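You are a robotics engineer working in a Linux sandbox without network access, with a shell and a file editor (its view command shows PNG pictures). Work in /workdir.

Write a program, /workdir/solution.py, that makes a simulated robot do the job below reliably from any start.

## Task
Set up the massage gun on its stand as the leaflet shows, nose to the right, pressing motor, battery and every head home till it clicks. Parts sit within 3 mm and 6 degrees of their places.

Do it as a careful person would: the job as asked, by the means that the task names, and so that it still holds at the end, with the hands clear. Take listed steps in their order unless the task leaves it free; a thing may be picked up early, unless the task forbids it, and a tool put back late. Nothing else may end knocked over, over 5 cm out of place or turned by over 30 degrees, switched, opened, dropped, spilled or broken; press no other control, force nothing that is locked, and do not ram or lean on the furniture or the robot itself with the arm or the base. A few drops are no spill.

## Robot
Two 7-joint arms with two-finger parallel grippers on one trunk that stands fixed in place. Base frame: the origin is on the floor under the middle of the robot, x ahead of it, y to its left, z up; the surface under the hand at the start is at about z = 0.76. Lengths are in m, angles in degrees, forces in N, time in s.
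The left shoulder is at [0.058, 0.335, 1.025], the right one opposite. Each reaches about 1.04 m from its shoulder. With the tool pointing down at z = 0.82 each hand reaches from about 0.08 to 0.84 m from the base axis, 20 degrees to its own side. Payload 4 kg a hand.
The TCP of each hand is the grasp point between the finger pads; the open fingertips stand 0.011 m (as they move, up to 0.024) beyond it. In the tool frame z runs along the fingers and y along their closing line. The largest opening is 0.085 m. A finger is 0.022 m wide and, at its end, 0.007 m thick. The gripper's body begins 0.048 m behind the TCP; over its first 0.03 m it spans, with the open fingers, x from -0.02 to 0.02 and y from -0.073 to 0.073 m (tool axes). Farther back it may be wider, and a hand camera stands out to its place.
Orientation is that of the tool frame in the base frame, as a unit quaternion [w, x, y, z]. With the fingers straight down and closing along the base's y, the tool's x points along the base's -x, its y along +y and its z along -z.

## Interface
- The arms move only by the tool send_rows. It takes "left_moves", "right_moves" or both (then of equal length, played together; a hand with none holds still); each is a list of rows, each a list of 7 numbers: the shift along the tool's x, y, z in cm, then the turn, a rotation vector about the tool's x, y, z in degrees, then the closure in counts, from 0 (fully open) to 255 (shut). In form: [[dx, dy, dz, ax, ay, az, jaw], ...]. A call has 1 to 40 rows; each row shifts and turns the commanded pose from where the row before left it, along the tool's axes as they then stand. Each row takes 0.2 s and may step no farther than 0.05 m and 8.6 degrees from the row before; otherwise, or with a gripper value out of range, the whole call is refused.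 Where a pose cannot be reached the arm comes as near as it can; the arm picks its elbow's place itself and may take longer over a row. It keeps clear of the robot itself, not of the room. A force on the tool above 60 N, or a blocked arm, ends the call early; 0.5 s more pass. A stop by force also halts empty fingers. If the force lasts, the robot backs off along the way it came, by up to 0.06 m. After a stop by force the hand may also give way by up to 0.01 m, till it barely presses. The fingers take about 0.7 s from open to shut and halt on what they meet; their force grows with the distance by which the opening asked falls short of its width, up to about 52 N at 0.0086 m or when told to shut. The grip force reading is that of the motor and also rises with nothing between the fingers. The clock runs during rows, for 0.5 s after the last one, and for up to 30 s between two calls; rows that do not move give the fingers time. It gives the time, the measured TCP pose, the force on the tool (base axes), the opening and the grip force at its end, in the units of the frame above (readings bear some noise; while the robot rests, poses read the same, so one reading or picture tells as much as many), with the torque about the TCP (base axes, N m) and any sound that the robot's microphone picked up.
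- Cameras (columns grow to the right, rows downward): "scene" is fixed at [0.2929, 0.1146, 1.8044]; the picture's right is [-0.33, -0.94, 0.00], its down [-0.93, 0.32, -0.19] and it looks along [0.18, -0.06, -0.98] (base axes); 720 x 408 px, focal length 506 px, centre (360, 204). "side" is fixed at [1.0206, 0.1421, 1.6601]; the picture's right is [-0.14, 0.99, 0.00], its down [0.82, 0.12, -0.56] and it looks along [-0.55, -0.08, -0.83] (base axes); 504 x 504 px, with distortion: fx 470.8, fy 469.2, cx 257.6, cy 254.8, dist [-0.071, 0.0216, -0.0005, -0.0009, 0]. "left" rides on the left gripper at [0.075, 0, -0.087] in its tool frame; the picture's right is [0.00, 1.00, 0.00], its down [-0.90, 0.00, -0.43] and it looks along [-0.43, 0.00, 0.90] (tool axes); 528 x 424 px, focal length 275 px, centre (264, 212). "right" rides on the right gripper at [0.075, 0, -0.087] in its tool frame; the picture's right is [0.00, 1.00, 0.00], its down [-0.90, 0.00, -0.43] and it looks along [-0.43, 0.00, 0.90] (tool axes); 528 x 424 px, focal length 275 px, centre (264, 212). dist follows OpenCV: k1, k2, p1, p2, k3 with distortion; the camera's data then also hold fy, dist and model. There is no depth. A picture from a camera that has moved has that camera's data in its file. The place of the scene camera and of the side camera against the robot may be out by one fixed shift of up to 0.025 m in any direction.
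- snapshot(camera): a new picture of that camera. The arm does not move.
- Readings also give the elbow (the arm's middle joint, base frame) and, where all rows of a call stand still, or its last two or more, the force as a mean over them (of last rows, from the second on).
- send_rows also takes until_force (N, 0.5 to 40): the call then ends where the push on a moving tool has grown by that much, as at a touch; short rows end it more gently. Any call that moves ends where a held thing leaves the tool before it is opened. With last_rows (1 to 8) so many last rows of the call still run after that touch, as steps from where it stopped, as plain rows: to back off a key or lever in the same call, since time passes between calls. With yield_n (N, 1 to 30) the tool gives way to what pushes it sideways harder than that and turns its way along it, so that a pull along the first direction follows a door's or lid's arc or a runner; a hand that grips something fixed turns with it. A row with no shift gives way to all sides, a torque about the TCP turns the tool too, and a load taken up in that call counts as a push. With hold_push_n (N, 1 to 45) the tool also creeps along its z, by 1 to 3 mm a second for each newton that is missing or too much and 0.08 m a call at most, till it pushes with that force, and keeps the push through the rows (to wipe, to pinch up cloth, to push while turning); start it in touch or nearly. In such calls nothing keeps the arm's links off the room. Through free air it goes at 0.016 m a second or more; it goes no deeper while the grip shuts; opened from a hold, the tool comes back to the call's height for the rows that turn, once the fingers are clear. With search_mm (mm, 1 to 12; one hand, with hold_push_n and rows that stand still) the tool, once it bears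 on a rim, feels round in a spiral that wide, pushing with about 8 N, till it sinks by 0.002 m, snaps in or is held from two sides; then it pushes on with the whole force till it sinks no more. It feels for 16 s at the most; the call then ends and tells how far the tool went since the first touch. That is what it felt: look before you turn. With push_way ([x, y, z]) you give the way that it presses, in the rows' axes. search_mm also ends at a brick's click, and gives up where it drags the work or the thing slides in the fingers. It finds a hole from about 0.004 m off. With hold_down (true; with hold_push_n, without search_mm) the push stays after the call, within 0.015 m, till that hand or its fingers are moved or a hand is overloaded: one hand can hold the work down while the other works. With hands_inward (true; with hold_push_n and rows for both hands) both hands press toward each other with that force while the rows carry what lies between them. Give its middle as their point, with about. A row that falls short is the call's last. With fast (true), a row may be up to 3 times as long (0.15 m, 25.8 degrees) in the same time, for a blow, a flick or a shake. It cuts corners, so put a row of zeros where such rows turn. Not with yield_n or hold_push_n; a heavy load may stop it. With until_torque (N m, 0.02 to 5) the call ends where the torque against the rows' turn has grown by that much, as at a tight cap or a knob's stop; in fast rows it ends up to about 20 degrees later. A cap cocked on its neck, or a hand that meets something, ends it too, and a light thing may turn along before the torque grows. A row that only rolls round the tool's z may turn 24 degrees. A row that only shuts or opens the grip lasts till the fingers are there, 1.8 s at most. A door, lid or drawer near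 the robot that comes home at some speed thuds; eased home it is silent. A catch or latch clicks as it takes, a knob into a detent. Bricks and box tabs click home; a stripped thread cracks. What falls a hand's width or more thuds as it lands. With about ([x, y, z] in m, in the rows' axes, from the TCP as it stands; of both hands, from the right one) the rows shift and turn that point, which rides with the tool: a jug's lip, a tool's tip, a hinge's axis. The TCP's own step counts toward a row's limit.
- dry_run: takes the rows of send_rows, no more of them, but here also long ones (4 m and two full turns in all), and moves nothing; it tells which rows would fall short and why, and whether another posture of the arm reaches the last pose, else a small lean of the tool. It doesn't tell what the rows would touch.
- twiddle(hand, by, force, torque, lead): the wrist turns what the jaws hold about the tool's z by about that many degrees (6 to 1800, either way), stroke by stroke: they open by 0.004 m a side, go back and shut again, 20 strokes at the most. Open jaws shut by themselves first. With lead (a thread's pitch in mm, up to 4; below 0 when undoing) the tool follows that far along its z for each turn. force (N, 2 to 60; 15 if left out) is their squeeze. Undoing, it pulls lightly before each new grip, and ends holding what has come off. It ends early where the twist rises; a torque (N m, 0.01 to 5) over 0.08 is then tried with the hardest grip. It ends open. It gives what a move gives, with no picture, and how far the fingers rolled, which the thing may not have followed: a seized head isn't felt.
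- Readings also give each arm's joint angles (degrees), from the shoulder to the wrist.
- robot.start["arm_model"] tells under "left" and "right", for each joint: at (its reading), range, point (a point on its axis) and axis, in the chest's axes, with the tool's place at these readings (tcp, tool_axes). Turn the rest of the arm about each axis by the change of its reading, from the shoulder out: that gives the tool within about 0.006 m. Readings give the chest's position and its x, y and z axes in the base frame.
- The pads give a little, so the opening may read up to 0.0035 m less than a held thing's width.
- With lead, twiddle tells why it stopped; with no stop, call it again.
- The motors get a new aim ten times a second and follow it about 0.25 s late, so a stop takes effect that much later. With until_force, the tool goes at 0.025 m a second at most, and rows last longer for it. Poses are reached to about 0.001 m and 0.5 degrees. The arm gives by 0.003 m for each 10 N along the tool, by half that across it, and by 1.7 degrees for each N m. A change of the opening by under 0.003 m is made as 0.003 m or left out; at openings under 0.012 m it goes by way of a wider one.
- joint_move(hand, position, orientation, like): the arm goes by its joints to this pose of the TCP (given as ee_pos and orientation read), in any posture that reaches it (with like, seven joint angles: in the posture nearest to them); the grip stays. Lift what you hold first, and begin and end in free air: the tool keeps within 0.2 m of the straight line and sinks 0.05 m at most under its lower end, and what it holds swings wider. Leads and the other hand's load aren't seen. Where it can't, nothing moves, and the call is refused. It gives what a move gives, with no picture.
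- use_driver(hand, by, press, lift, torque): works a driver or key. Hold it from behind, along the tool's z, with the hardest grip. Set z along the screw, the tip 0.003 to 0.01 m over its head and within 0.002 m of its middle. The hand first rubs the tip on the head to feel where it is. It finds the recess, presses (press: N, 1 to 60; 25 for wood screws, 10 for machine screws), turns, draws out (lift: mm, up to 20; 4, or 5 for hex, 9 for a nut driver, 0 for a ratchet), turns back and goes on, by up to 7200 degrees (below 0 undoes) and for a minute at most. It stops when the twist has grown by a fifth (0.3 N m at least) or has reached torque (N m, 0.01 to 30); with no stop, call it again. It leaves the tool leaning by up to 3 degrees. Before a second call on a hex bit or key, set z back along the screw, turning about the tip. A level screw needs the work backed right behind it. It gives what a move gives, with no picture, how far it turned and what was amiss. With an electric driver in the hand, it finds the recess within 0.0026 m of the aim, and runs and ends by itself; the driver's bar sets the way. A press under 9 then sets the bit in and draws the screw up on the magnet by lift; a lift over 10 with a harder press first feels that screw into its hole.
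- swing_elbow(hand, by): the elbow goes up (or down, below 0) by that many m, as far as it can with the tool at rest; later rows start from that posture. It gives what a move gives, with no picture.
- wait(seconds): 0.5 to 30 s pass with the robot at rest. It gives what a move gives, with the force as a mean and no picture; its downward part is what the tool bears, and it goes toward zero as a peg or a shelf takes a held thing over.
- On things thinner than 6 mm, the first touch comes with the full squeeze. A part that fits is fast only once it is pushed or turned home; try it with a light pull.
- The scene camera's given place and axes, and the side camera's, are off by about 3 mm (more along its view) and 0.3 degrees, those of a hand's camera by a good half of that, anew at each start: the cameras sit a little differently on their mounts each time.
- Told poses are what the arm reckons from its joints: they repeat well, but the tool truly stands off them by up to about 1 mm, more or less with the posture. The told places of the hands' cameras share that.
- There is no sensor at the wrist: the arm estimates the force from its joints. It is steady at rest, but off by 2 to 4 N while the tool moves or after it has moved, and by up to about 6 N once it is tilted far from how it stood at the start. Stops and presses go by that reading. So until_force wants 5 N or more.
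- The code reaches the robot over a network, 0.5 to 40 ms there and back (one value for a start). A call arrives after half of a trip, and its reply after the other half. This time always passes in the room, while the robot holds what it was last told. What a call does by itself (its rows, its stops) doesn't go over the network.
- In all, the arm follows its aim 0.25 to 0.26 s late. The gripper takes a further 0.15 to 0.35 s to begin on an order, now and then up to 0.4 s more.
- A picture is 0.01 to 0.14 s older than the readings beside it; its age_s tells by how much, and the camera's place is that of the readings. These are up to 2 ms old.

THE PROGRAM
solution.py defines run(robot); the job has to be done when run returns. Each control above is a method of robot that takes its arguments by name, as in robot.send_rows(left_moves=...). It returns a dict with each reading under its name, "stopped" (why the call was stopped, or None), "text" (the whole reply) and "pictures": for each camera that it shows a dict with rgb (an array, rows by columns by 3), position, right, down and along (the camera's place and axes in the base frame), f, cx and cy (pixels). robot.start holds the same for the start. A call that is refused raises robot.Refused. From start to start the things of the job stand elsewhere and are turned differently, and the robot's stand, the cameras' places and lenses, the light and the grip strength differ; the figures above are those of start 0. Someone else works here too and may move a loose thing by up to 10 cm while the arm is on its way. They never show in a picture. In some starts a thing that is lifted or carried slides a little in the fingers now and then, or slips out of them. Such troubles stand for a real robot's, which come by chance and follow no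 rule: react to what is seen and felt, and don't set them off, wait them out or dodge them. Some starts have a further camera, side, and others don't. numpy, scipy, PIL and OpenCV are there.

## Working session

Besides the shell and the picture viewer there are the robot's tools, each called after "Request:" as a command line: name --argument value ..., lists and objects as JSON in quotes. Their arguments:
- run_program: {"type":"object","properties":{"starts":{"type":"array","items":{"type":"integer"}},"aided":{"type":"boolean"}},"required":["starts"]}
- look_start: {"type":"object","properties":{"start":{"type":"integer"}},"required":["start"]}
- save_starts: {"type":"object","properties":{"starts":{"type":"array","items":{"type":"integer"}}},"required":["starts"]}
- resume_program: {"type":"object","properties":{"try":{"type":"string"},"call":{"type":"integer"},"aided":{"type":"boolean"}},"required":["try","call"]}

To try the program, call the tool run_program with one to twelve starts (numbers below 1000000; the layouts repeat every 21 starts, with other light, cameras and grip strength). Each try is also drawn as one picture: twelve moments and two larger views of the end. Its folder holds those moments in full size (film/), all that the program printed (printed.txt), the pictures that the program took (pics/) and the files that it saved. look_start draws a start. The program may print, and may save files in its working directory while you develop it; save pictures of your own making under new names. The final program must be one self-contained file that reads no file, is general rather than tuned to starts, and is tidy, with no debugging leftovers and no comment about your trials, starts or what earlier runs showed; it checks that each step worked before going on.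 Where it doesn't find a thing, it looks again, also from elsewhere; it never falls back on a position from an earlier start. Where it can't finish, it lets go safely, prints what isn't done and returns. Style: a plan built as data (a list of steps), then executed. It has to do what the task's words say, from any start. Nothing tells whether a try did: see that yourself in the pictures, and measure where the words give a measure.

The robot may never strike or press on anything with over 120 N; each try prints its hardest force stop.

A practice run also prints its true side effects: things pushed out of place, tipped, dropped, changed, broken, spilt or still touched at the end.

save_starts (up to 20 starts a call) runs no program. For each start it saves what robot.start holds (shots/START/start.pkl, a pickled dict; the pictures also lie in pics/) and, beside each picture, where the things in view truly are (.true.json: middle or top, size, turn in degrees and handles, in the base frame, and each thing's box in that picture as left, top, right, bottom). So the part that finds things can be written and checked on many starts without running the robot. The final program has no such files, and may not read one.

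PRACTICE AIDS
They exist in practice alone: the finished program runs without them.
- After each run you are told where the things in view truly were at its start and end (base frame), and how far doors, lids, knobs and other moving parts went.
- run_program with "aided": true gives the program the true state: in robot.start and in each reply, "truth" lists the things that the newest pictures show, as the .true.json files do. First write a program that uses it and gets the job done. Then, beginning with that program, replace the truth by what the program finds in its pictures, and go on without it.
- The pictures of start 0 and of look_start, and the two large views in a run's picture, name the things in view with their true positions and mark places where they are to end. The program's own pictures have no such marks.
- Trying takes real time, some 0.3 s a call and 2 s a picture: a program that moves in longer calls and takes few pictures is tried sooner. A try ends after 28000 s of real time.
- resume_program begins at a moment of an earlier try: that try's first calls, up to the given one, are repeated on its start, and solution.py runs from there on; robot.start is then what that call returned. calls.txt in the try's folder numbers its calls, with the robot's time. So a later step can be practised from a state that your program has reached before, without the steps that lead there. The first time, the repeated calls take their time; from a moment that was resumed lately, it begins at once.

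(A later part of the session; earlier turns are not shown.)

Request:
resume_program --try "013_start0" --call 190

```text
start 0: the program ran to its end; ended at 354 s after 8 calls; force stops 0; side effects: none; picture: runs/017_start0/film.png
truly, at the start (base frame, m): gun stand middle [0.552, 0.041, 0.79], turned -91.0 degrees; gun handle middle [0.496, -0.168, 0.836], turned -91.0 degrees; gun motor middle [0.502, 0.301, 0.819], turned -91.0 degrees; spare battery middle [0.652, -0.242, 0.793], turned 103.0 degrees; flat head middle [0.61, -0.186, 0.789], turned -60.0 degrees; bullet head middle [0.573, -0.249, 0.817], turned -1.0 degrees; fork head middle [0.529, -0.255, 0.785], turned -1.0 degrees; wedge head middle [0.58, 0.331, 0.814], turned -1.0 degrees; thumb head middle [0.654, 0.25, 0.814], turned -1.0 degrees; cushion head middle [0.579, 0.251, 0.812], turned -1.0 degrees; ball head middle [0.655, 0.33, 0.818], turned -1.0 degrees; grey latch tongue middle [0.723, -0.124, 0.904], turned to 0.0 degrees (shut 0.0, open 20.0); A-marked box front latch middle [0.733, -0.124, 0.911], turned to 165.0 degrees (shut 0.0, open 165.0); drying board middle [0.576, 0.041, 0.779], turned -91.0 degrees; red gym shorts middle [0.602, 0.516, 0.79], its own corners (two of the hem, then the upper outer ends) [[0.558, 0.403, 0.785], [0.531, 0.518, 0.761], [0.678, 0.552, 0.762], [0.578, 0.382, 0.767]], the middle of its top edge [0.725, 0.481, 0.776], 19% lying open; A-marked box middle [0.873, -0.124, 0.848], turned 0.0 degrees
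truly, at the end (base frame, m): gun stand middle [0.552, 0.041, 0.79], turned -91.0 degrees; gun handle middle [0.588, 0.081, 0.842], turned -62.0 degrees; gun motor middle [0.588, 0.078, 0.925], turned -89.0 degrees; spare battery middle [0.586, -0.064, 0.816], turned 153.0 degrees; flat head middle [0.61, -0.186, 0.789], turned -60.0 degrees; bullet head middle [0.573, -0.249, 0.817], turned -1.0 degrees; fork head middle [0.529, -0.255, 0.785], turned -1.0 degrees; wedge head middle [0.581, 0.331, 0.814], turned -1.0 degrees; thumb head middle [0.654, 0.25, 0.814], turned -1.0 degrees; cushion head middle [0.579, 0.251, 0.812], turned -1.0 degrees; ball head middle [0.589, -0.02, 0.931], turned 177.0 degrees; grey latch tongue middle [0.723, -0.124, 0.904], turned to 0.0 degrees (shut 0.0, open 20.0); A-marked box front latch middle [0.733, -0.124, 0.911], turned to 165.0 degrees (shut 0.0, open 165.0); drying board middle [0.577, 0.041, 0.779], turned -91.0 degrees; A-marked box middle [0.873, -0.124, 0.848], turned 0.0 degrees; massage gun leaflet middle [0.853, 0.249, 0.893], turned -86.0 degrees
truly, parts that move: grey latch tongue turns from 0 (shut) to 20 (open) degrees: 0 at the start, 0 to 0 on the way, 0 at the end; A-marked box front latch turns from 0 (shut) to 165 (open) degrees: 165 at the start, 165 to 165 on the way, 165 at the end
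{'left': array([-2.4,  1.6, -0.7]), 'right': array([ 2.5, -1.1, -2.1])}
20 l d[ 1.3 -1.7  0. ] r[0.4 0.6 0.6] F[1.9 0.2 0.6] r d[ 2.2  3.8 -0.2] r[-0.4 -0.1  0. ] F[-4.2 -0.3  0.8] CLICK stopped in row 15 (right hand): the force on the tool changed by as much as was asked; the commanded pose now lies on the row's line, as far along as the tool got
rest l d[ 0.6 -1.5 -0.2] r[0.4 0.2 0.6] F[3.9 0.6 0.7] r d[ 1.4  3.7 -0.1] r[-0.4 -0.1  0.2] F[-5.3 -0.5  0.6] CLICK 
open l d[-0.7 -2.3 -0.2] r[-0.2 -0.1 -0. ] F[2.  0.3 2.1] r d[ 2.6  2.8 -0.2] r[-0.5 -0.1  0. ] F[-3.5 -0.3 -0.7] CLICK 
open l d[-0.6 -2.2 -0.2] r[-0.2 -0.1  0.1] F[1.7 0.4 2. ] r d[ 3.3  2.6 -0.6] r[-0.5 -0.1  0. ] F[-2.7  0.5 -1. ] CLICK
```

```bash
cd /workdir; echo == 5; sed -n '/DONE ball/,$p' runs/013_start5/notes.txt | grep -v "locate" | cut -c1-150 | head -42; echo == 1;  sed -n '/^\[259 /,$p' runs/013_start1/notes.txt | grep -v "locate" | cut -c1-150 | head -24
```

```text
== 5
[225 425s] install DONE ball
[237 444s] next_move fork direct l3.4 p90 z60 w35+12
[247 469s] grasp fork w35.2/35 err[-0.2 -0.6 0.5] t90/89
[259 491s] measure fork n2 host0.80 chg 1.7mm 1.6deg off[2.4 0.5 58.7] 1.5deg err[0.8 0.6 -0.4] t1/1
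[264 496s] measure fork n2 host0.69 chg 1.2mm 0.4deg off[0.7 0.5 26.9] 0.3deg err[0.8 -0.1 -0.1] t0/0
[266 500s] enter fork 9:5.6/0.2/0.6 True
[267 503s] press fork 20:0.3/0.9/0.6 click True
[270 508s] install DONE fork
[285 540s] next_move wedge direct l1.9 p15 z25 w24+20
[299 566s] !! the fingers missed the wedge
[305 572s] next_move wedge direct l2.2 p15 z25 w24+20
[316 591s] !! the fingers missed the wedge
[323 598s] next_move wedge direct l2.4 p15 z25 w24+20
[333 619s] !! the fingers missed the wedge
[343 634s] next_move wedge direct l2.2 p30 z25 w24+20
[357 658s] !! the fingers missed the wedge
[366 668s] next_move wedge direct l2.2 p45 z52 w34+20
[374 682s] grasp wedge w34.0/34 err[-0.7 -0.1 0.2] t1/0
[385 701s] measure wedge n2 host0.75 chg 2.4mm 1.6deg off[1.4 4.5 60.2] 1.9deg err[1.0 -0.3 0.5] t2/1
[390 706s] measure wedge n2 host0.75 chg 0.4mm 0.3deg off[-0.2 -0.2 27.2] 0.1deg err[1.2 -0.3 0.6] t0/1
[392 711s] enter wedge 9:6.8/0.6/0.6 True
[394 716s] press wedge 20:5.2/0.8/0.4 | 30:1.1/0.7/0.6 click True
[397 721s] install DONE wedge
[408 736s] next_move thumb direct r1.0 p45 z44 w21+20
[419 760s] grasp thumb w20.4/21 err[-0.4 -1.9 0.2] t0/0
[423 766s] !! joint_move was refused: it found no way there; nothing moved
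[425 767s] !! joint_move was refused: it found no way there; nothing moved
[427 768s] !! joint_move was refused: it found no way there; nothing moved
[429 770s] !! joint_move was refused: it found no way there; nothing moved
[431 771s] !! joint_move was refused: it found no way there; nothing moved
[433 772s] !! joint_move was refused: it found no way there; nothing moved
[435 773s] !! joint_move was refused: it found no way there; nothing moved
[437 774s] !! joint_move was refused: it found no way there; nothing moved
[439 776s] !! joint_move was refused: it found no way there; nothing moved
[440 777s] !! joint_move was refused: it found no way there; nothing moved
[440 777s] !! there is nowhere to leave the thumb
[441 778s] !! there is nowhere to leave the thumb
[442 780s] !! there is nowhere to leave the thumb
[443 781s] !! there is nowhere to leave the thumb
[444 782s] !! there is nowhere to leave the thumb
[445 784s] !! there is nowhere to leave the thumb
[446 785s] !! there is nowhere to leave the thumb
== 1
[259 446s] measure ball n2 host0.37 chg 0.8mm 4.5deg off[4.1 -5.2 61.1] 5.0deg err[-0.2 -1.1 -0.2] t85/90
[266 459s] grasp motor w51.7/52 err[0.1 -10.1 0.9] t0/0
[267 460s] steady -2.5deg
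[272 464s] measure ball n2 host0.11 chg 6.3mm 7.8deg off[-9.7 4.8 30.4] 7.8deg err[2.1 -3.7 4.6] t97/95
[272 464s] !! the ball has slid in the fingers
[284 481s] measure ball n2 host0.35 chg 4.8mm 3.9deg off[6.4 -4.0 57.7] 3.6deg err[0.3 -0.5 1.0] t87/88
[291 494s] grasp motor w51.7/52 err[0.3 -9.7 1.2] t0/0
[292 494s] steady -0.2deg
[297 498s] measure ball n2 host0.13 chg 2.5mm 12.5deg off[-10.1 3.3 26.7] 12.3deg err[0.1 -0.5 3.9] t102/90
[297 498s] !! the ball has slid in the fingers
[309 516s] measure ball n2 host0.38 chg 3.6mm 17.2deg off[15.0 -1.6 63.4] 17.2deg err[-0.9 -0.6 -0.9] t73/78
[309 516s] !! the ball has slid in the fingers
[317 523s] measure ball n2 host0.38 chg 0.6mm 2.3deg off[-0.0 2.2 60.5] 2.4deg err[-0.2 -0.4 -0.0] t90/94
[324 536s] grasp motor w51.7/52 err[0.4 -9.9 1.0] t0/0
[325 537s] steady 0.3deg
[330 540s] measure ball n2 host0.13 chg 1.6mm 13.3deg off[-7.4 8.0 27.5] 12.8deg err[1.0 1.1 0.7] t100/97
[330 540s] !! the ball has slid in the fingers
[342 559s] measure ball n2 host0.37 chg 1.9mm 12.7deg off[6.3 -8.1 62.5] 12.1deg err[0.5 -0.6 0.1] t82/82
[342 559s] !! the ball has slid in the fingers
[350 566s] measure ball n2 host0.38 chg 1.1mm 4.5deg off[3.9 0.8 60.2] 4.4deg err[-0.8 -1.1 -0.7] t85/90
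[357 579s] grasp motor w51.7/52 err[0.2 -9.3 1.3] t0/0
[358 579s] steady 0.2deg
[363 583s] measure ball n2 host0.11 chg 9.2mm 5.0deg off[-9.7 4.9 31.0] 4.9deg err[3.4 -5.5 6.4] t95/95
[363 583s] !! the ball has slid in the fingers
```

```bash
cd /workdir; for s in 0 1 3 5 8 10 11 13; do echo == $s; grep '!!' runs/013_start$s/notes.txt | grep -v refused | sed 's/^\[[0-9]* [0-9]*s\] !! //' | sort | uniq -c | sort -rn | head -8 | tr '\n' ';' | tr -s ' '; echo; grep DONE runs/013_start$s/notes.txt | sed 's/.*DONE //' | tr '\n' ' '; echo; done
```

```text
== 0
 4 the fingers missed the flat; 3 the flat has slipped out of the fingers; 1 the motor isn't where it was; 1 the ball hasn't gone home;
battery handle motor wedge thumb cushion bullet flat 
== 1
 61 there is nowhere to leave the ball; 9 the ball has slid in the fingers; 1 the ball hasn't gone home;
battery handle motor 
== 3
 31 there is nowhere to leave the thumb; 9 the motor isn't where it was; 1 there is no place to look from; 1 the ball hasn't gone home;
battery handle motor wedge 
== 5
 31 there is nowhere to leave the thumb; 4 the fingers missed the wedge;
battery handle motor ball fork wedge 
== 8
 1 the motor isn't in its place; 1 the handle isn't in its place;

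== 10
 1 the motor isn't in its place; 1 the handle isn't in its place;

== 11
 41 there is nowhere to leave the wedge; 7 the motor isn't where it was; 2 the ball hasn't gone home;
battery handle motor fork 
== 13
 41 there is nowhere to leave the wedge; 4 the ball isn't where it was; 3 the fingers missed the ball; 1 the fingers missed the wedge; 1 the ball is nowhere to be seen; 1 the ball hasn't gone home; 1 the ball has slid in the fingers;
battery handle motor fork 
```

```bash
cd /workdir; sed -n '/DONE bullet/,$p' runs/013_start0/notes.txt | cut -c1-150 | grep -v "locate [bf][uo]" | head -40; sed -n '/^def fingertip/,/^class Arm/p' src/b_models.py; sed -n '/^def hold(/,/^PARTS/p' src/b_models.py
```

```text
[518 895s] install DONE bullet
[527 909s] locate flat q0.74 err[-0.2 -0.3 -0.8] t74/75
[527 909s] next_move flat DETOUR r3.7 p90 z46 w20+20
[534 920s] grasp flat w15.7/20 err[-0.3 -0.3 -1.9] t74/72
[535 920s]    * send_rows 25 stopped in row 3 (right hand): the held thing left the tool; the commanded pose is now the measured one
[537 923s] !! the flat has slipped out of the fingers
[552 941s] locate flat q0.58 err[0.9 0.2 -1.0] t72/75
[560 956s] locate flat q0.71 err[0.4 -0.6 -1.1] t74/75
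[560 956s] next_move flat DETOUR r3.6 p90 z46 w20+20
[570 972s] !! the fingers missed the flat
[576 978s] locate flat q0.71 err[-0.3 0.1 -0.3] t74/75
[576 978s] next_move flat DETOUR r4.1 p90 z46 w20+20
[583 988s]    * send_rows  stopped in row 1 (right hand): the held thing left the tool; the commanded pose is now the measured one
[586 994s] !! the fingers missed the flat
[592 1002s] locate flat q0.62 err[-0.1 -1.0 -0.9] t74/75
[592 1002s] next_move flat direct r3.7 p60 z47 w38+20
[598 1009s]    * send_rows 9 touch
[601 1013s]    * send_rows 15  right hand out of reach, approached as far as the arm can: row 8 (row 8: joint 6 at its end (1 is at the shoulder); sho
[601 1015s] !! the fingers missed the flat
[609 1026s] locate flat q0.56 err[-0.5 -0.8 -1.4] t74/75
[609 1026s] next_move flat DETOUR r4.1 p90 z46 w20+20
[616 1043s] grasp flat w15.9/20 err[-0.4 -0.8 -2.1] t74/70
[617 1043s]    * send_rows 25 stopped in row 4 (right hand): the held thing left the tool; the commanded pose is now the measured one
[619 1046s] !! the flat has slipped out of the fingers
[630 1061s] locate flat q0.66 err[0.1 -0.6 -1.1] t73/75
[637 1069s] locate flat q0.52 err[0.6 -0.7 -1.0] t74/75
[637 1069s] next_move flat direct r2.9 p90 z48 w38+20
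[647 1085s]    * send_rows 9 touch
[650 1092s] !! the fingers missed the flat
[656 1100s] locate flat q0.64 err[-0.3 -0.8 -1.3] t74/75
[656 1100s] next_move flat DETOUR r3.9 p90 z46 w20+12
[663 1111s] grasp flat w15.9/20 err[0.8 0.0 -2.1] t74/71
[664 1111s]    * send_rows 25 stopped in row 3 (right hand): the held thing left the tool; the commanded pose is now the measured one
[666 1114s] !! the flat has slipped out of the fingers
[677 1128s] locate flat q0.58 err[0.3 -0.4 -1.6] t73/75
[689 1145s] locate flat q0.56 err[0.4 -0.4 -1.1] t74/75
[689 1145s] next_move flat direct r1.7 p75 z44 w38+20
[696 1159s] grasp flat w37.5/38 err[0.2 -1.4 -1.0] t74/75
[708 1180s] measure flat n2 host0.77 chg 0.8mm 0.9deg off[-0.4 -0.1 59.6] 0.9deg err[0.5 0.2 -1.0] t1/1
[713 1185s] measure flat n2 host0.80 chg 3.0mm 6.7deg off[-3.3 -5.2 29.0] 6.7deg err[-1.8 1.2 0.2] t7/0
def fingertip(width):
    """How far the fingertips stand beyond the TCP at an opening."""
    return np.sqrt(0.05715 ** 2 - (width / 2 - 0.0055) ** 2) - 0.0329


def finger_solids(width):
    """The pad, the finger and the links behind it, for both sides."""
    half, tip = width / 2 / MM, fingertip(width) / MM
    closure = 1 - width / WIDEST
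    outlines = [
        [(7, half, tip), (7, half + 7, tip), (11, half, tip - 4), (11, half + 7, tip - 4),
         (11, half, tip - 38), (11, half + 7, tip - 38)],
        [(8, half + 7, tip - 5), (8, half + 12, tip - 7), (9, half + 14, tip - 14),
         (9, half + 7, tip - 40), (9, half + 15, tip - 40)],
        [(20, half + 2, tip - 44), (20, half + 13, tip - 39), (14, half + 31, tip - 48),
         (14, 69 - 7 * closure, -87 + 24 * closure), (20, 8, -77), (14, 32, -92)],
    ]
    return [Solid([(sx * x, sy * y, z) for x, y, z in outline for sx in (-1, 1)])
            for outline in outlines for sy in (-1, 1)]


@functools.lru_cache(maxsize=None)
def hand_model(width_mm):
    """A hand's pieces at an opening, points on its fingers, and points all over it."""
    fingers = finger_solids(width_mm * MM)
    tips = np.vstack([solid.skin(5 * MM) for solid in fingers[:4]])
    links = np.vstack([solid.skin(13 * MM) for solid in fingers[4:]])
    return fingers + HAND_SOLIDS, tips, np.vstack([links, HAND_SKIN])


def hand_clearance(bodies, tools, width, reach=0.02):
    """The room around a hand at a stack of poses; all but the fingers count 3 mm thicker."""
    _, tips, rest = hand_model(round(width / MM))
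    return np.minimum(clearance(bodies, moved(tools, tips), reach),
                      clearance(bodies, moved(tools, rest), reach + 3 * MM) - 3 * MM)


def spin(axis, angles):
    """Rotation matrices about one axis for an array of angles in radians."""
    cross = np.array([[0, -axis[2], axis[1]], [axis[2], 0, -axis[0]], [-axis[1], axis[0], 0]])
    angles = np.asarray(angles)[..., None, None]
    return np.eye(3) + np.sin(angles) * cross + (1 - np.cos(angles)) * (cross @ cross)


class Arm:
def hold(height, spins, width, cost=0.0, roll=0, tilts=range(-135, 136, 15)):
    return Hold(shift(height * MM * Z) @ turn(X, roll), spins, tilts, width * MM, cost, True)


def by_faces(low, high, cost, spins=ANY_WAY, tilts=(0,), off_axis=0):
    """Holds in which the jaws close along the part's axis."""
    holds = [hold((low + high) / 2, spins, high - low, cost, roll, tilts) for roll in (90, -90)]
    return [spot._replace(pose=spot.pose @ shift(off_axis * MM * Z), firm=False) for spot in holds]


# paint, patch: what marks a part out and where; symmetry: the turn about its axis after which it
# looks the same (0 if it is round); rests: how it lies when it has fallen over.
Kind = namedtuple("Kind", "paint patch symmetry rests holds")
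NECK = [hold(27, ANY_WAY, 24, 0.5), hold(21, ANY_WAY, 24, 0.6), hold(6, ANY_WAY, 16, 1.0)]
PARTS = {
```

```bash
cd /workdir; sed -n '1,/^def hold(/p' src/b_models.py; sed -n '/^def place_of/,/^def fingertip/p' src/b_models.py
```

```text
# ------------------------------------------------- the things, sizes in mm

ALONG_X = turn(Y, 90)
HEADS = {"flat": "blue", "bullet": "red", "fork": "green",
         "wedge": "yellow", "thumb": "orange", "cushion": "white"}
RINGS = {name: (-125 + 50 * i, -35) for i, name in enumerate(HEADS)}
WELLS = {"handle": (-40, 35, 21.3), "battery": (105, 35, 19.3)}
HOLDERS = [(210, 0), (290, 0), (290, -80), (-210, 0), (-290, 0), (-210, 75), (-290, 75)]
PEG = (-264, -78)
STAND_HEIGHT, BOARD_HEIGHT = 32, 14
SHOULDER = 112
NOSE = (80, 0, 40)


def disc(x, y, z, radius, paint):
    return lathe([(radius, z - 0.2), (radius, z)], paint, shift([x, y, 0]))


def stand_solids():
    solids = [block((-151.7, 151.7), (-71.7, 71.7), (0, STAND_HEIGHT), "grey")]
    for name, (x, y) in RINGS.items():
        solids += [disc(x, y, STAND_HEIGHT + 0.2, 18.5, HEADS[name]),
                   disc(x, y, STAND_HEIGHT + 0.4, 8.3, "black")]
    return solids + [disc(x, y, STAND_HEIGHT + 0.2, r, "black") for x, y, r in WELLS.values()]


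def board_solids():
    top = (BOARD_HEIGHT, 38)
    return [block((-330, 330), (-110, 110), (0, BOARD_HEIGHT), "wood"),
            block((185, 315), (-18, 18), top, "wood"), block((265, 315), (-98, -62), top, "wood"),
            block((-315, -185), (-18, 18), top, "wood"), block((-315, -185), (57, 93), top, "wood"),
            lathe([(22, BOARD_HEIGHT), (22, 26)], "wood", shift([*PEG, 0])),
            lathe([(15, 26), (15, 38)], "wood", shift([*PEG, 0]))]


def rounded(levels, paint):
    """A piece with round corners from (half length, half width, corner radius, height) levels."""
    return Solid([(sx * (x - r + r * np.cos(a)), sy * (y - r + r * np.sin(a)), z) for x, y, r, z in levels
                  for sx in (-1, 1) for sy in (-1, 1) for a in np.linspace(0, np.pi / 2, 5)], paint)


def box_solids():
    return [rounded([(116, 78, 26, 0), (127, 89, 28, 160)], "cream"),
            rounded([(136, 98, 36, 160), (136, 98, 36, 177)], "cream"),
            block((-153, 153), (-40, 40), (132, 170))]


def leaflet_solids():
    return [Solid([(x, y, z) for x in (-210, 210) for y, z in ((-96, 0), (0, 265), (96, 0))], "cream")]


def head_solids(name):
    paint = HEADS.get(name, "black")
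    stem = [lathe([(6.5, 0), (8, 1.5), (8, 18)], "black"), lathe([(12, 18), (12, 34)], paint)]
    if name == "fork":
        prong = [(6, 46)] + dome(6, 64.6, 6, steps=3)
        yoke = [(15.7, 6.7, 2.5, 34), (17.8, 8.8, 3.5, 36.3), (17.8, 8.8, 3.5, 44.6), (15.7, 6.7, 2.5, 46.8)]
        return stem + [rounded(yoke, paint)] + [lathe(prong, paint, shift([x, 0, 0]), sides=16) for x in (-11.5, 11.5)]
    if name == "wedge":
        return stem + [rounded([(17, 11.1, 1.5, 35), (17, 3.2, 1.5, 67.2)], paint)]
    profile = {
        "flat": [(12, 34), (18.9, 42), (18.9, 54), (17.4, 55.8)],
        "bullet": [(11, 34), (11, 52.5), (9.9, 60), (6.7, 69), (3.9, 72.5), (0, 73.8)],
        "thumb": [(12, 34), (13.3, 42), (14, 50), (13.4, 57), (10.2, 63.5), (7, 66.5), (0, 68)],
        "cushion": [(18, 33.5), (18, 58), (10, 60)],
        "ball": dome(23, 53, 23, -60, 10),
    }[name]
    return stem + [lathe(profile, paint, squash=0.76 if name == "thumb" else 1)]


def motor_solids():
    axis = shift([0, 0, NOSE[2]]) @ ALONG_X
    return [lathe([(20, 0), (20, 24)], "black"),
            lathe([(23.8, -52), (26, -49.8), (26, 30)], "steel", axis), lathe([(26.2, 30), (26.2, 35)], "blue", axis),
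            lathe([(26, 35), (26, 42.4), (16, 58.3)], "steel", axis),
            lathe([(13.8, 58.3), (13.8, NOSE[0])], "steel", axis),
            lathe([(8.2, NOSE[0]), (8.2, NOSE[0] + 0.2)], "black", axis)]


def part_solids(name):
    """A part's pieces; z is its axis, with the end that goes in at 0, and x is its wide way."""
    if name == "battery":
        return [lathe([(17, 0), (18.9, 2), (18.9, 50)], "black"), lathe([(18.9, 50), (18.9, 70.5), (17.8, 71.6)], "teal")]
    if name == "handle":
        return [lathe([(19.3, 0), (20.8, 1.5), (20.8, SHOULDER)], "black"),
                lathe([(15, SHOULDER), (15, 122.6)], "steel"), lathe([(15, 122.6), (13.6, 124)], "silver")]
    return motor_solids() if name == "motor" else head_solids(name)


# A hold is a place for the pads: its pose in the part, the turns about the part's axis and the
# tilts about the closing line at which the jaws can close on it, its width, how unwelcome it is,
# and whether it is firm enough to press the part home with.
Hold = namedtuple("Hold", "pose spins tilts width cost firm")
ANY_WAY, WIDE_WAY, THIN_WAY = tuple(range(0, 360, 15)), (90, 270), (0, 180)


def hold(height, spins, width, cost=0.0, roll=0, tilts=range(-135, 136, 15)):
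def place_of(name, world):
    """The pose in which a part belongs."""
    host, depth = world[SOCKETS[name][0]].pose, SOCKETS[name][1]
    if name == "motor":
        return frame(host[:3, 2], world["stand"].pose[:3, 0], moved(host, SHOULDER * MM * Z))
    if name == "ball":
        return host @ shift((np.array(NOSE) - depth * X) * MM) @ ALONG_X
    x, y = RINGS[name] if name in RINGS else WELLS[name][:2]
    return host @ shift(np.array([x, y, STAND_HEIGHT - depth]) * MM)


def nearest_alike(goal, part):
    """Of the poses that look the same as the goal, the one nearest to the part's."""
    symmetry = PARTS[part.name].symmetry
    if not symmetry:
        return frame(goal[:3, 2], part.pose[:3, 0], goal[:3, 3])
    return max((goal @ turn(Z, angle) for angle in range(0, 360, symmetry)),
               key=lambda pose: pose[:3, 0] @ part.pose[:3, 0])


# ------------------------------------------------------------- the robot

WIDEST = 0.0852
WIDTH_PER_COUNT = 0.000333
WRIST_TO_TCP = 0.309
CAMERA_MOUNT = frame([-0.4305, 0, 0.9026], Y, [0.075, 0, -0.087])
HAND_SOLIDS = [
    Solid([(x, s * y, z) for x in (-20, 20) for s in (-1, 1) for y, z in ((20, -46), (42, -80), (38, -100))]),
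    lathe([(38, -230), (38, -90)], sides=12),
    block((37, 97), (-14, 14), (-116, -82)),
    block((-57, -37), (-22, 22), (-117, -80)),
    block((35, 84), (-50, 50), (-163, -139)),
    lathe([(55, -365), (55, -255), (44, -170)], sides=12),
]
HAND_SKIN = np.vstack([solid.skin(spacing * MM) for solid, spacing
                       in zip(HAND_SOLIDS, (14, 20, 12, 14, 16, 36))])


def fingertip(width):
```

```bash
cd /workdir; sed -n '/^def find_edges/,$p' src/c_vision.py
```

```text
def find_edges(body, view, others, reach):
    """Where the picture shows a body's outline, searched for up to `reach` m to both sides of it."""
    points, normals, paints, beyond = outline(body, view, others)
    if not len(points):
        return Edges(points, normals, *np.zeros((3, 0)))
    scale = view.focal / np.linalg.norm(points - view.eye, axis=1)
    spread = np.maximum(1.3, reach * scale / 2)[:, None]
    half = int(min(40, 2 * spread.max())) + 5
    steps = np.arange(-half, half + 1.0)
    lines = view.project(points)[:, None] + steps[:, None] * normals[:, None]
    tangents = (normals[:, ::-1] * [1, -1])[:, None]
    colours = (view.colours(lines - 0.8 * tangents) + view.colours(lines + 0.8 * tangents)) / 2
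    match, loose_match = np.zeros((2, *colours.shape[:2]), np.float32)
    for paint in set(paints):
        match[paints == paint] = likeness(colours[paints == paint], paint)
        loose_match[paints == paint] = likeness(colours[paints == paint], paint, SLACK)
    within = (np.roll(loose_match, 2, 1) + np.roll(loose_match, 3, 1)) / 2
    without = (np.roll(match, -2, 1) + np.roll(match, -3, 1)) / 2
    slope = np.linalg.norm(np.roll(colours, -1, 1) - np.roll(colours, 1, 1)
                           + 0.4 * (np.roll(colours, -2, 1) - np.roll(colours, 2, 1)), axis=-1)
    before, after = np.roll(slope, 1, 1), np.roll(slope, -1, 1)
    contrast = np.linalg.norm(np.roll(colours, -2, 1) + np.roll(colours, -3, 1)
                              - np.roll(colours, 2, 1) - np.roll(colours, 3, 1), axis=-1) / 2
    dull = (np.isin(paints, DULL) | (paints == "white") & (beyond == "grey"))[:, None]
    quality = contrast ** 2 / (contrast ** 2 + 0.1 ** 2) * within * (1 - np.where(dull, 0.6, 0.9) * without)
    quality *= (slope >= before) & (slope > after) & (np.abs(steps) < half - 2) & view.inside(lines, 1)
    score = quality * np.exp(-0.5 * (steps / spread) ** 2)
    best = np.arange(len(points)), score.argmax(1)
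    fine = (after - before)[best] / (2 * np.maximum((2 * slope - before - after)[best], 1e-6))
    evidence = score[best] - (1 - within[:, half]) - np.where(dull[:, 0], 0, (within * without)[:, half])
    return Edges(points, normals, steps[best[1]] + np.clip(fine, -0.5, 0.5), np.sqrt(score * quality)[best], evidence)


def leeway(millimetres, degrees):
    """How far a pose may be out, along and about its own axes."""
    return np.diag(np.r_[np.broadcast_to(millimetres, 3) * MM, np.radians(np.broadcast_to(degrees, 3))])


FREE, UPRIGHT, STEADY = leeway(15, 25), leeway((15, 15, 2), (1, 1, 25)), leeway((3, 3, 0.3), (0.1, 0.1, 1))
ARM_ERROR, MOUNT_ERROR = leeway(0.6, 0.08), leeway(2, 0.2)
Fit = namedtuple("Fit", "body evidence quality")


def fit(guesses, views, others, reaches, calibrate=False):
    """Moves bodies, each given with its leeway, till their outlines lie on the pictures' edges.

    The views may shift a little too; with `calibrate`, so may the cameras on their mounts.
    """
    bodies = [body for body, _ in guesses]
    lenses = list(dict.fromkeys(view.lens for view in views)) if calibrate else []
    scales = block_diag(*[give for _, give in guesses], *[ARM_ERROR] * len(views), *[MOUNT_ERROR] * len(lenses))
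    state = np.zeros((len(scales) // 6, 6))
    first_view, first_lens = len(bodies), len(bodies) + len(views)
    for i, lens in enumerate(lenses):
        state[first_lens + i] = twist_of(lens.mount)
    for view in views:
        view.error = np.eye(4)
    for reach in reaches:
        rows, offsets, weights, tolerances, evidence = [], [], [], [], [[] for _ in bodies]
        for (b, body), (v, view) in itertools.product(enumerate(bodies), enumerate(views)):
            edges = find_edges(body, view, others + bodies[:b] + bodies[b + 1:], reach)
            local = moved(inverse(view.pose), edges.points)
            slant = -np.sum(edges.normals * local[:, :2], axis=1) / local[:, 2]
            gradient = np.c_[edges.normals, slant] * view.focal / local[:, 2:]
            own = gradient @ view.pose[:3, :3].T @ body.pose[:3, :3]
            row = np.zeros((len(local), len(state), 6))
            row[:, b] = np.c_[own, np.cross(moved(inverse(body.pose), edges.points) - body.middle, own)]
            row[:, first_view + v] = -np.c_[gradient, np.cross(local, gradient)]
            if calibrate:
                row[:, first_lens + lenses.index(view.lens)] = row[:, first_view + v]
            rows.append(row.reshape(len(local), state.size) @ scales)
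            offsets.append(edges.offsets)
            weights.append(edges.weights)
            tolerances.append(np.maximum(0.5, reach * view.focal / local[:, 2] / 4))
            evidence[b] += list(edges.evidence)
        rows, offsets, weights, tolerances = map(np.concatenate, (rows, offsets, weights, tolerances))
        step = np.zeros(state.size)
        for widen in (3, 2, 1, 1):
            trust = weights / (1 + ((offsets - rows @ step) / (widen * tolerances)) ** 2) / (2 * tolerances) ** 2
            step = np.linalg.solve(rows.T * trust @ rows + np.eye(state.size),
                                   rows.T * trust @ offsets - np.linalg.solve(scales, state.ravel()))
        step = (scales @ step).reshape(-1, 6)
        state += step
        bodies = [body.at(body.pose @ shift(body.middle) @ twist(change) @ shift(-body.middle))
                  for body, change in zip(bodies, step)]
        for view, error in zip(views, state[first_view:]):
            view.error = twist(error)
        for lens, mount in zip(lenses, state[first_lens:]):
            lens.mount = twist(mount)
    return [Fit(body, np.sum(found), np.sum(found) / max(len(found), 25)) for body, found in zip(bodies, evidence)]


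CERTAIN, FAIR, LIKELY = 0.5, 0.3, 0.15
COARSE = (0.016, 0.012, 0.008)
FINE = (0.008, 0.005, 0.003, 0.002, 0.0015, 0.0015)


def best_fit(guesses, views, others, rounds=(COARSE, FINE), judge=lambda found: found):
    """The fit that the pictures bear out best among several guesses at one thing."""
    fits = []
    for reaches in rounds:
        fits = [(judge(fit([guess], views, others, reaches)[0]), guess[1]) for guess in guesses]
        fits.sort(key=lambda pair: -pair[0].evidence)
        guesses = [(found.body, give) for found, give in fits[:5]]
    return fits[0][0] if fits else None


CELL = 0.005
NEARBY = 0.16
GRID = np.stack(np.meshgrid(np.arange(0.35, 1.1, CELL), np.arange(-0.75, 0.8, CELL), [0.0], indexing="ij"), -1)[:, :, 0]


def paint_maps(views, paint, heights, ignore=()):
    """For each height, a map of how well the views agree on a paint; that of known bodies is left out."""
    layers = []
    for view in views:
        image = likeness(cv2.blur(view.rgb * view.lens.gains, (2, 2)), paint)
        for body in ignore:
            image[view.mask([s for s in body.solids if s.paint in LOOK_ALIKES.get(paint, [paint])], body.pose, 1)] = 0
        points = np.concatenate([GRID + height * Z for height in heights])
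        layers.append(view.overhead(image, points).reshape(len(heights), *GRID.shape[:2]))
    return (np.nansum(layers, 0) / np.maximum(np.isfinite(layers).sum(0), min(2, len(views)))).astype(np.float32)


def peaks(scores, count, spacing):
    """The layer and the place of the highest points in a stack of maps."""
    scores = scores.copy()
    for _ in range(count):
        layer, i, j = np.unravel_index(scores.argmax(), scores.shape)
        if scores[layer, i, j] < 0.05:
            return
        yield layer, GRID[i, j]
        scores[:, np.linalg.norm(GRID - GRID[i, j], axis=-1) < spacing] = 0


def search(views, body, pieces, base, headings, ignore=()):
    """Likely poses of a large upright body that stands at a known height, by the paints of some pieces."""
    size = int(np.linalg.norm(body.high[:2]) / CELL) + 8
    offsets = np.stack(np.meshgrid(*[np.arange(-size, size + 1) * CELL] * 2, [0.0], indexing="ij"), -1)[:, :, 0]
    scores = np.zeros((len(headings), *GRID.shape[:2]), np.float32)
    for solid in pieces:
        low, high = solid.low[2], solid.high[2]
        levels = np.arange(high - min(0.01, (high - low) / 2), low, -0.06)
        for level, layer in zip(levels, paint_maps(views, solid.paint, base + levels, ignore)):
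            for score, heading in zip(scores, headings):
                local = offsets @ turn(Z, heading)[:3, :3] + level * Z
                gaps = (local @ solid.normals.T + solid.offsets)[..., np.abs(solid.normals[:, 2]) < 0.9].max(-1)
                inner, outer = (gaps < 0.003) & (gaps > -0.025), (gaps > 0.003) & (gaps < 0.025)
                kernel = (inner / inner.sum() - outer / outer.sum()) / len(levels) / len(pieces)
                score += cv2.filter2D(layer, -1, kernel.astype(np.float32))
    guesses = [body.at(shift(place + base * Z) @ turn(Z, headings[i])) for i, place in peaks(scores, 12, 0.025)]
    return [guess for guess in guesses if guess.solids[0].paint == "wood" or all(
        np.linalg.norm(guess.centre() - known.centre()) > 0.18 for known in ignore)][:8]


def sightings(views, paint, heights, ignore, near, foot=0):
    """Points where the views agree on a small patch of a paint, best with black `foot` m under it."""
    scores = np.array([cv2.GaussianBlur(layer, (0, 0), 0.006 / CELL) - cv2.GaussianBlur(layer, (0, 0), 0.022 / CELL)
                       for layer in paint_maps(views, paint, heights, ignore)])
    if foot:
        scores *= 0.3 + 0.7 * np.minimum(*(paint_maps(views, "black", heights - share * foot) for share in (0.7, 1.3)))
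    if near is not None:
        scores[:, np.linalg.norm(GRID[..., :2] - near[:2], axis=-1) > NEARBY] = 0
    count = 3 if paint not in BRIGHT + DULL else 16 if foot else 6
    return [place + heights[i] * Z for i, place in peaks(scores, count, 0.03)]


def heaps(views, board):
    """Large coloured things beside the board, such as cloth, as blocks to keep off."""
    found = []
    for paint in ("red", "blue", "green"):
        patches = (paint_maps(views, paint, [TABLE_Z + 0.03])[0] > 0.55).astype(np.uint8)
        patches[board.gaps((GRID + (TABLE_Z + 0.005) * Z).reshape(-1, 3), 0.01).reshape(patches.shape) < 0] = 0
        count, labels = cv2.connectedComponents(cv2.morphologyEx(patches, cv2.MORPH_OPEN, np.ones((3, 3))))
        for cells in (GRID[labels == label] / MM for label in range(1, count)):
            if len(cells) * CELL ** 2 > 0.006:
                middle = cells.mean(0)
                points = np.vstack([cells, cells + 70 * Z, middle + 0.7 * (cells - middle) + 115 * Z])
                found.append(Body(f"heap {len(found)}", [Solid(points)], shift(TABLE_Z * Z)))
    return found


def balance(views, stand):
    """Sets each camera's colour gains by the grey of the stand."""
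    spots = moved(stand.pose, [(x * MM, 0, STAND_HEIGHT * MM) for x in range(-140, 141, 10)])
    for lens in {view.lens for view in views}:
        lens.gains = np.ones(3, np.float32)
        greys = np.vstack([view.overhead(view.rgb, spots[None])[0] for view in views if view.lens is lens])
        greys = greys[(greys.max(1) < 0.9) & (greys.min(1) > 0.1)]
        if len(greys) > 10:
            lens.gains = np.float32(STAND_TINT / np.median(greys / greys.mean(1, keepdims=True), axis=0))


def ground(point, known):
    """The spot on the table, the board or the stand that lies under a point."""
    floors = [body for body in known if body.name in ("board", "stand")]
    depth = first_hits(floors, point, -Z[None])[0][0]
    return point - min(depth, point[2] - TABLE_Z) * Z


def seats_of(name, known):
    """Where a part may stand: in the board's holders, or in its place but not pressed home."""
    world = {body.name: body for body in known}
    holders = {"motor": [(*PEG, 26)], "battery": [], "handle": []}.get(name, [(x, y, 20) for x, y in HOLDERS])
    seats = [world["board"].pose @ shift(np.array(holder) * MM) for holder in holders]
    if SOCKETS[name][0] in world:
        seats += [place_of(name, world) @ shift(rise * Z) for rise in (0, 0.008)]
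    return [seat for seat in seats if seat[2, 2] > 0.97]


def settled(part):
    """A part and its leeway for a fit; one that stands about upright is taken to stand quite so."""
    if part.pose[2, 2] < 0.98:
        return part, FREE
    return part.at(frame(Z, part.pose[:3, 0], part.centre()) @ shift(-part.middle)), UPRIGHT


def misfit(part, known, seats):
    """By how much a part floats over what is known or sinks into it."""
    if any(np.linalg.norm(part.pose[:3, 3] - seat[:3, 3]) < 0.008 for seat in seats) and part.pose[2, 2] > 0.97:
        return 0.0
    points = moved(part.pose, part.corners)
    return abs(min(clearance(known, points), points[:, 2].min() - TABLE_Z))


def locate(part, views, known, near=None):
    """The best fit of a part: tried where it was, in the holders, and wherever its paint shows."""
    kind = PARTS[part.name]
    patch = np.array(kind.patch) * MM
    seats = seats_of(part.name, known)
    standing = [turn(Z, angle) for angle in range(0, kind.symmetry or 1, 45)]

    def as_before():
        return [] if part.pose is None else [settled(part)]

    def in_holders():
        return [(part.at(seat @ attitude), UPRIGHT) for seat in seats for attitude in standing]

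    def standing_free():
        foot = patch[2] - part.solids[0].centre[2] if part.name in WELLS else 0
        points = sightings(views, kind.paint, TABLE_Z + patch[2] + np.arange(0, 0.05, 0.007), known, near, foot)
        feet = [point - patch[2] * Z for point in points] + [ground(point, known) for point in points if foot]
        return [(part.at(shift(point) @ attitude), UPRIGHT if i >= len(points) else FREE)
                for i, point in enumerate(feet) for attitude in standing]

    def fallen_over(attitudes=kind.rests, count=None):
        points = sightings(views, kind.paint, TABLE_Z + np.arange(0.012, 0.085, 0.009), known, near)
        return [(part.at(shift(point) @ turn(Z, heading) @ attitude @ shift(-patch)), FREE)
                for point in points[:count] for heading in range(0, 360, 30) for attitude in attitudes]

    def leaning():
        return fallen_over([turn(X, tilt) @ spun for tilt in (50, 90, 125) for spun in standing[::2]], 1)

    def judge(found):
        doubt = np.clip((misfit(found.body, known, seats) - 0.004) / 0.008, 0, 1)
        return Fit(found.body, *(value - doubt * abs(value) for value in found[1:]))

    best = None
    for stage in (as_before, in_holders, standing_free, fallen_over, leaning):
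        guesses = [(guess, give) for guess, give in stage() if clearance(known, guess.centre()[None]) > 0
                   and (near is None or np.linalg.norm(guess.centre() - near) < NEARBY)]
        found = best_fit(guesses, views, known, judge=judge)
        if found and (best is None or found.evidence > best.evidence):
            best = found
        if best and best.quality > (CERTAIN if stage not in (as_before, in_holders) or kind.paint not in DULL else FAIR):
            break
    return best
```

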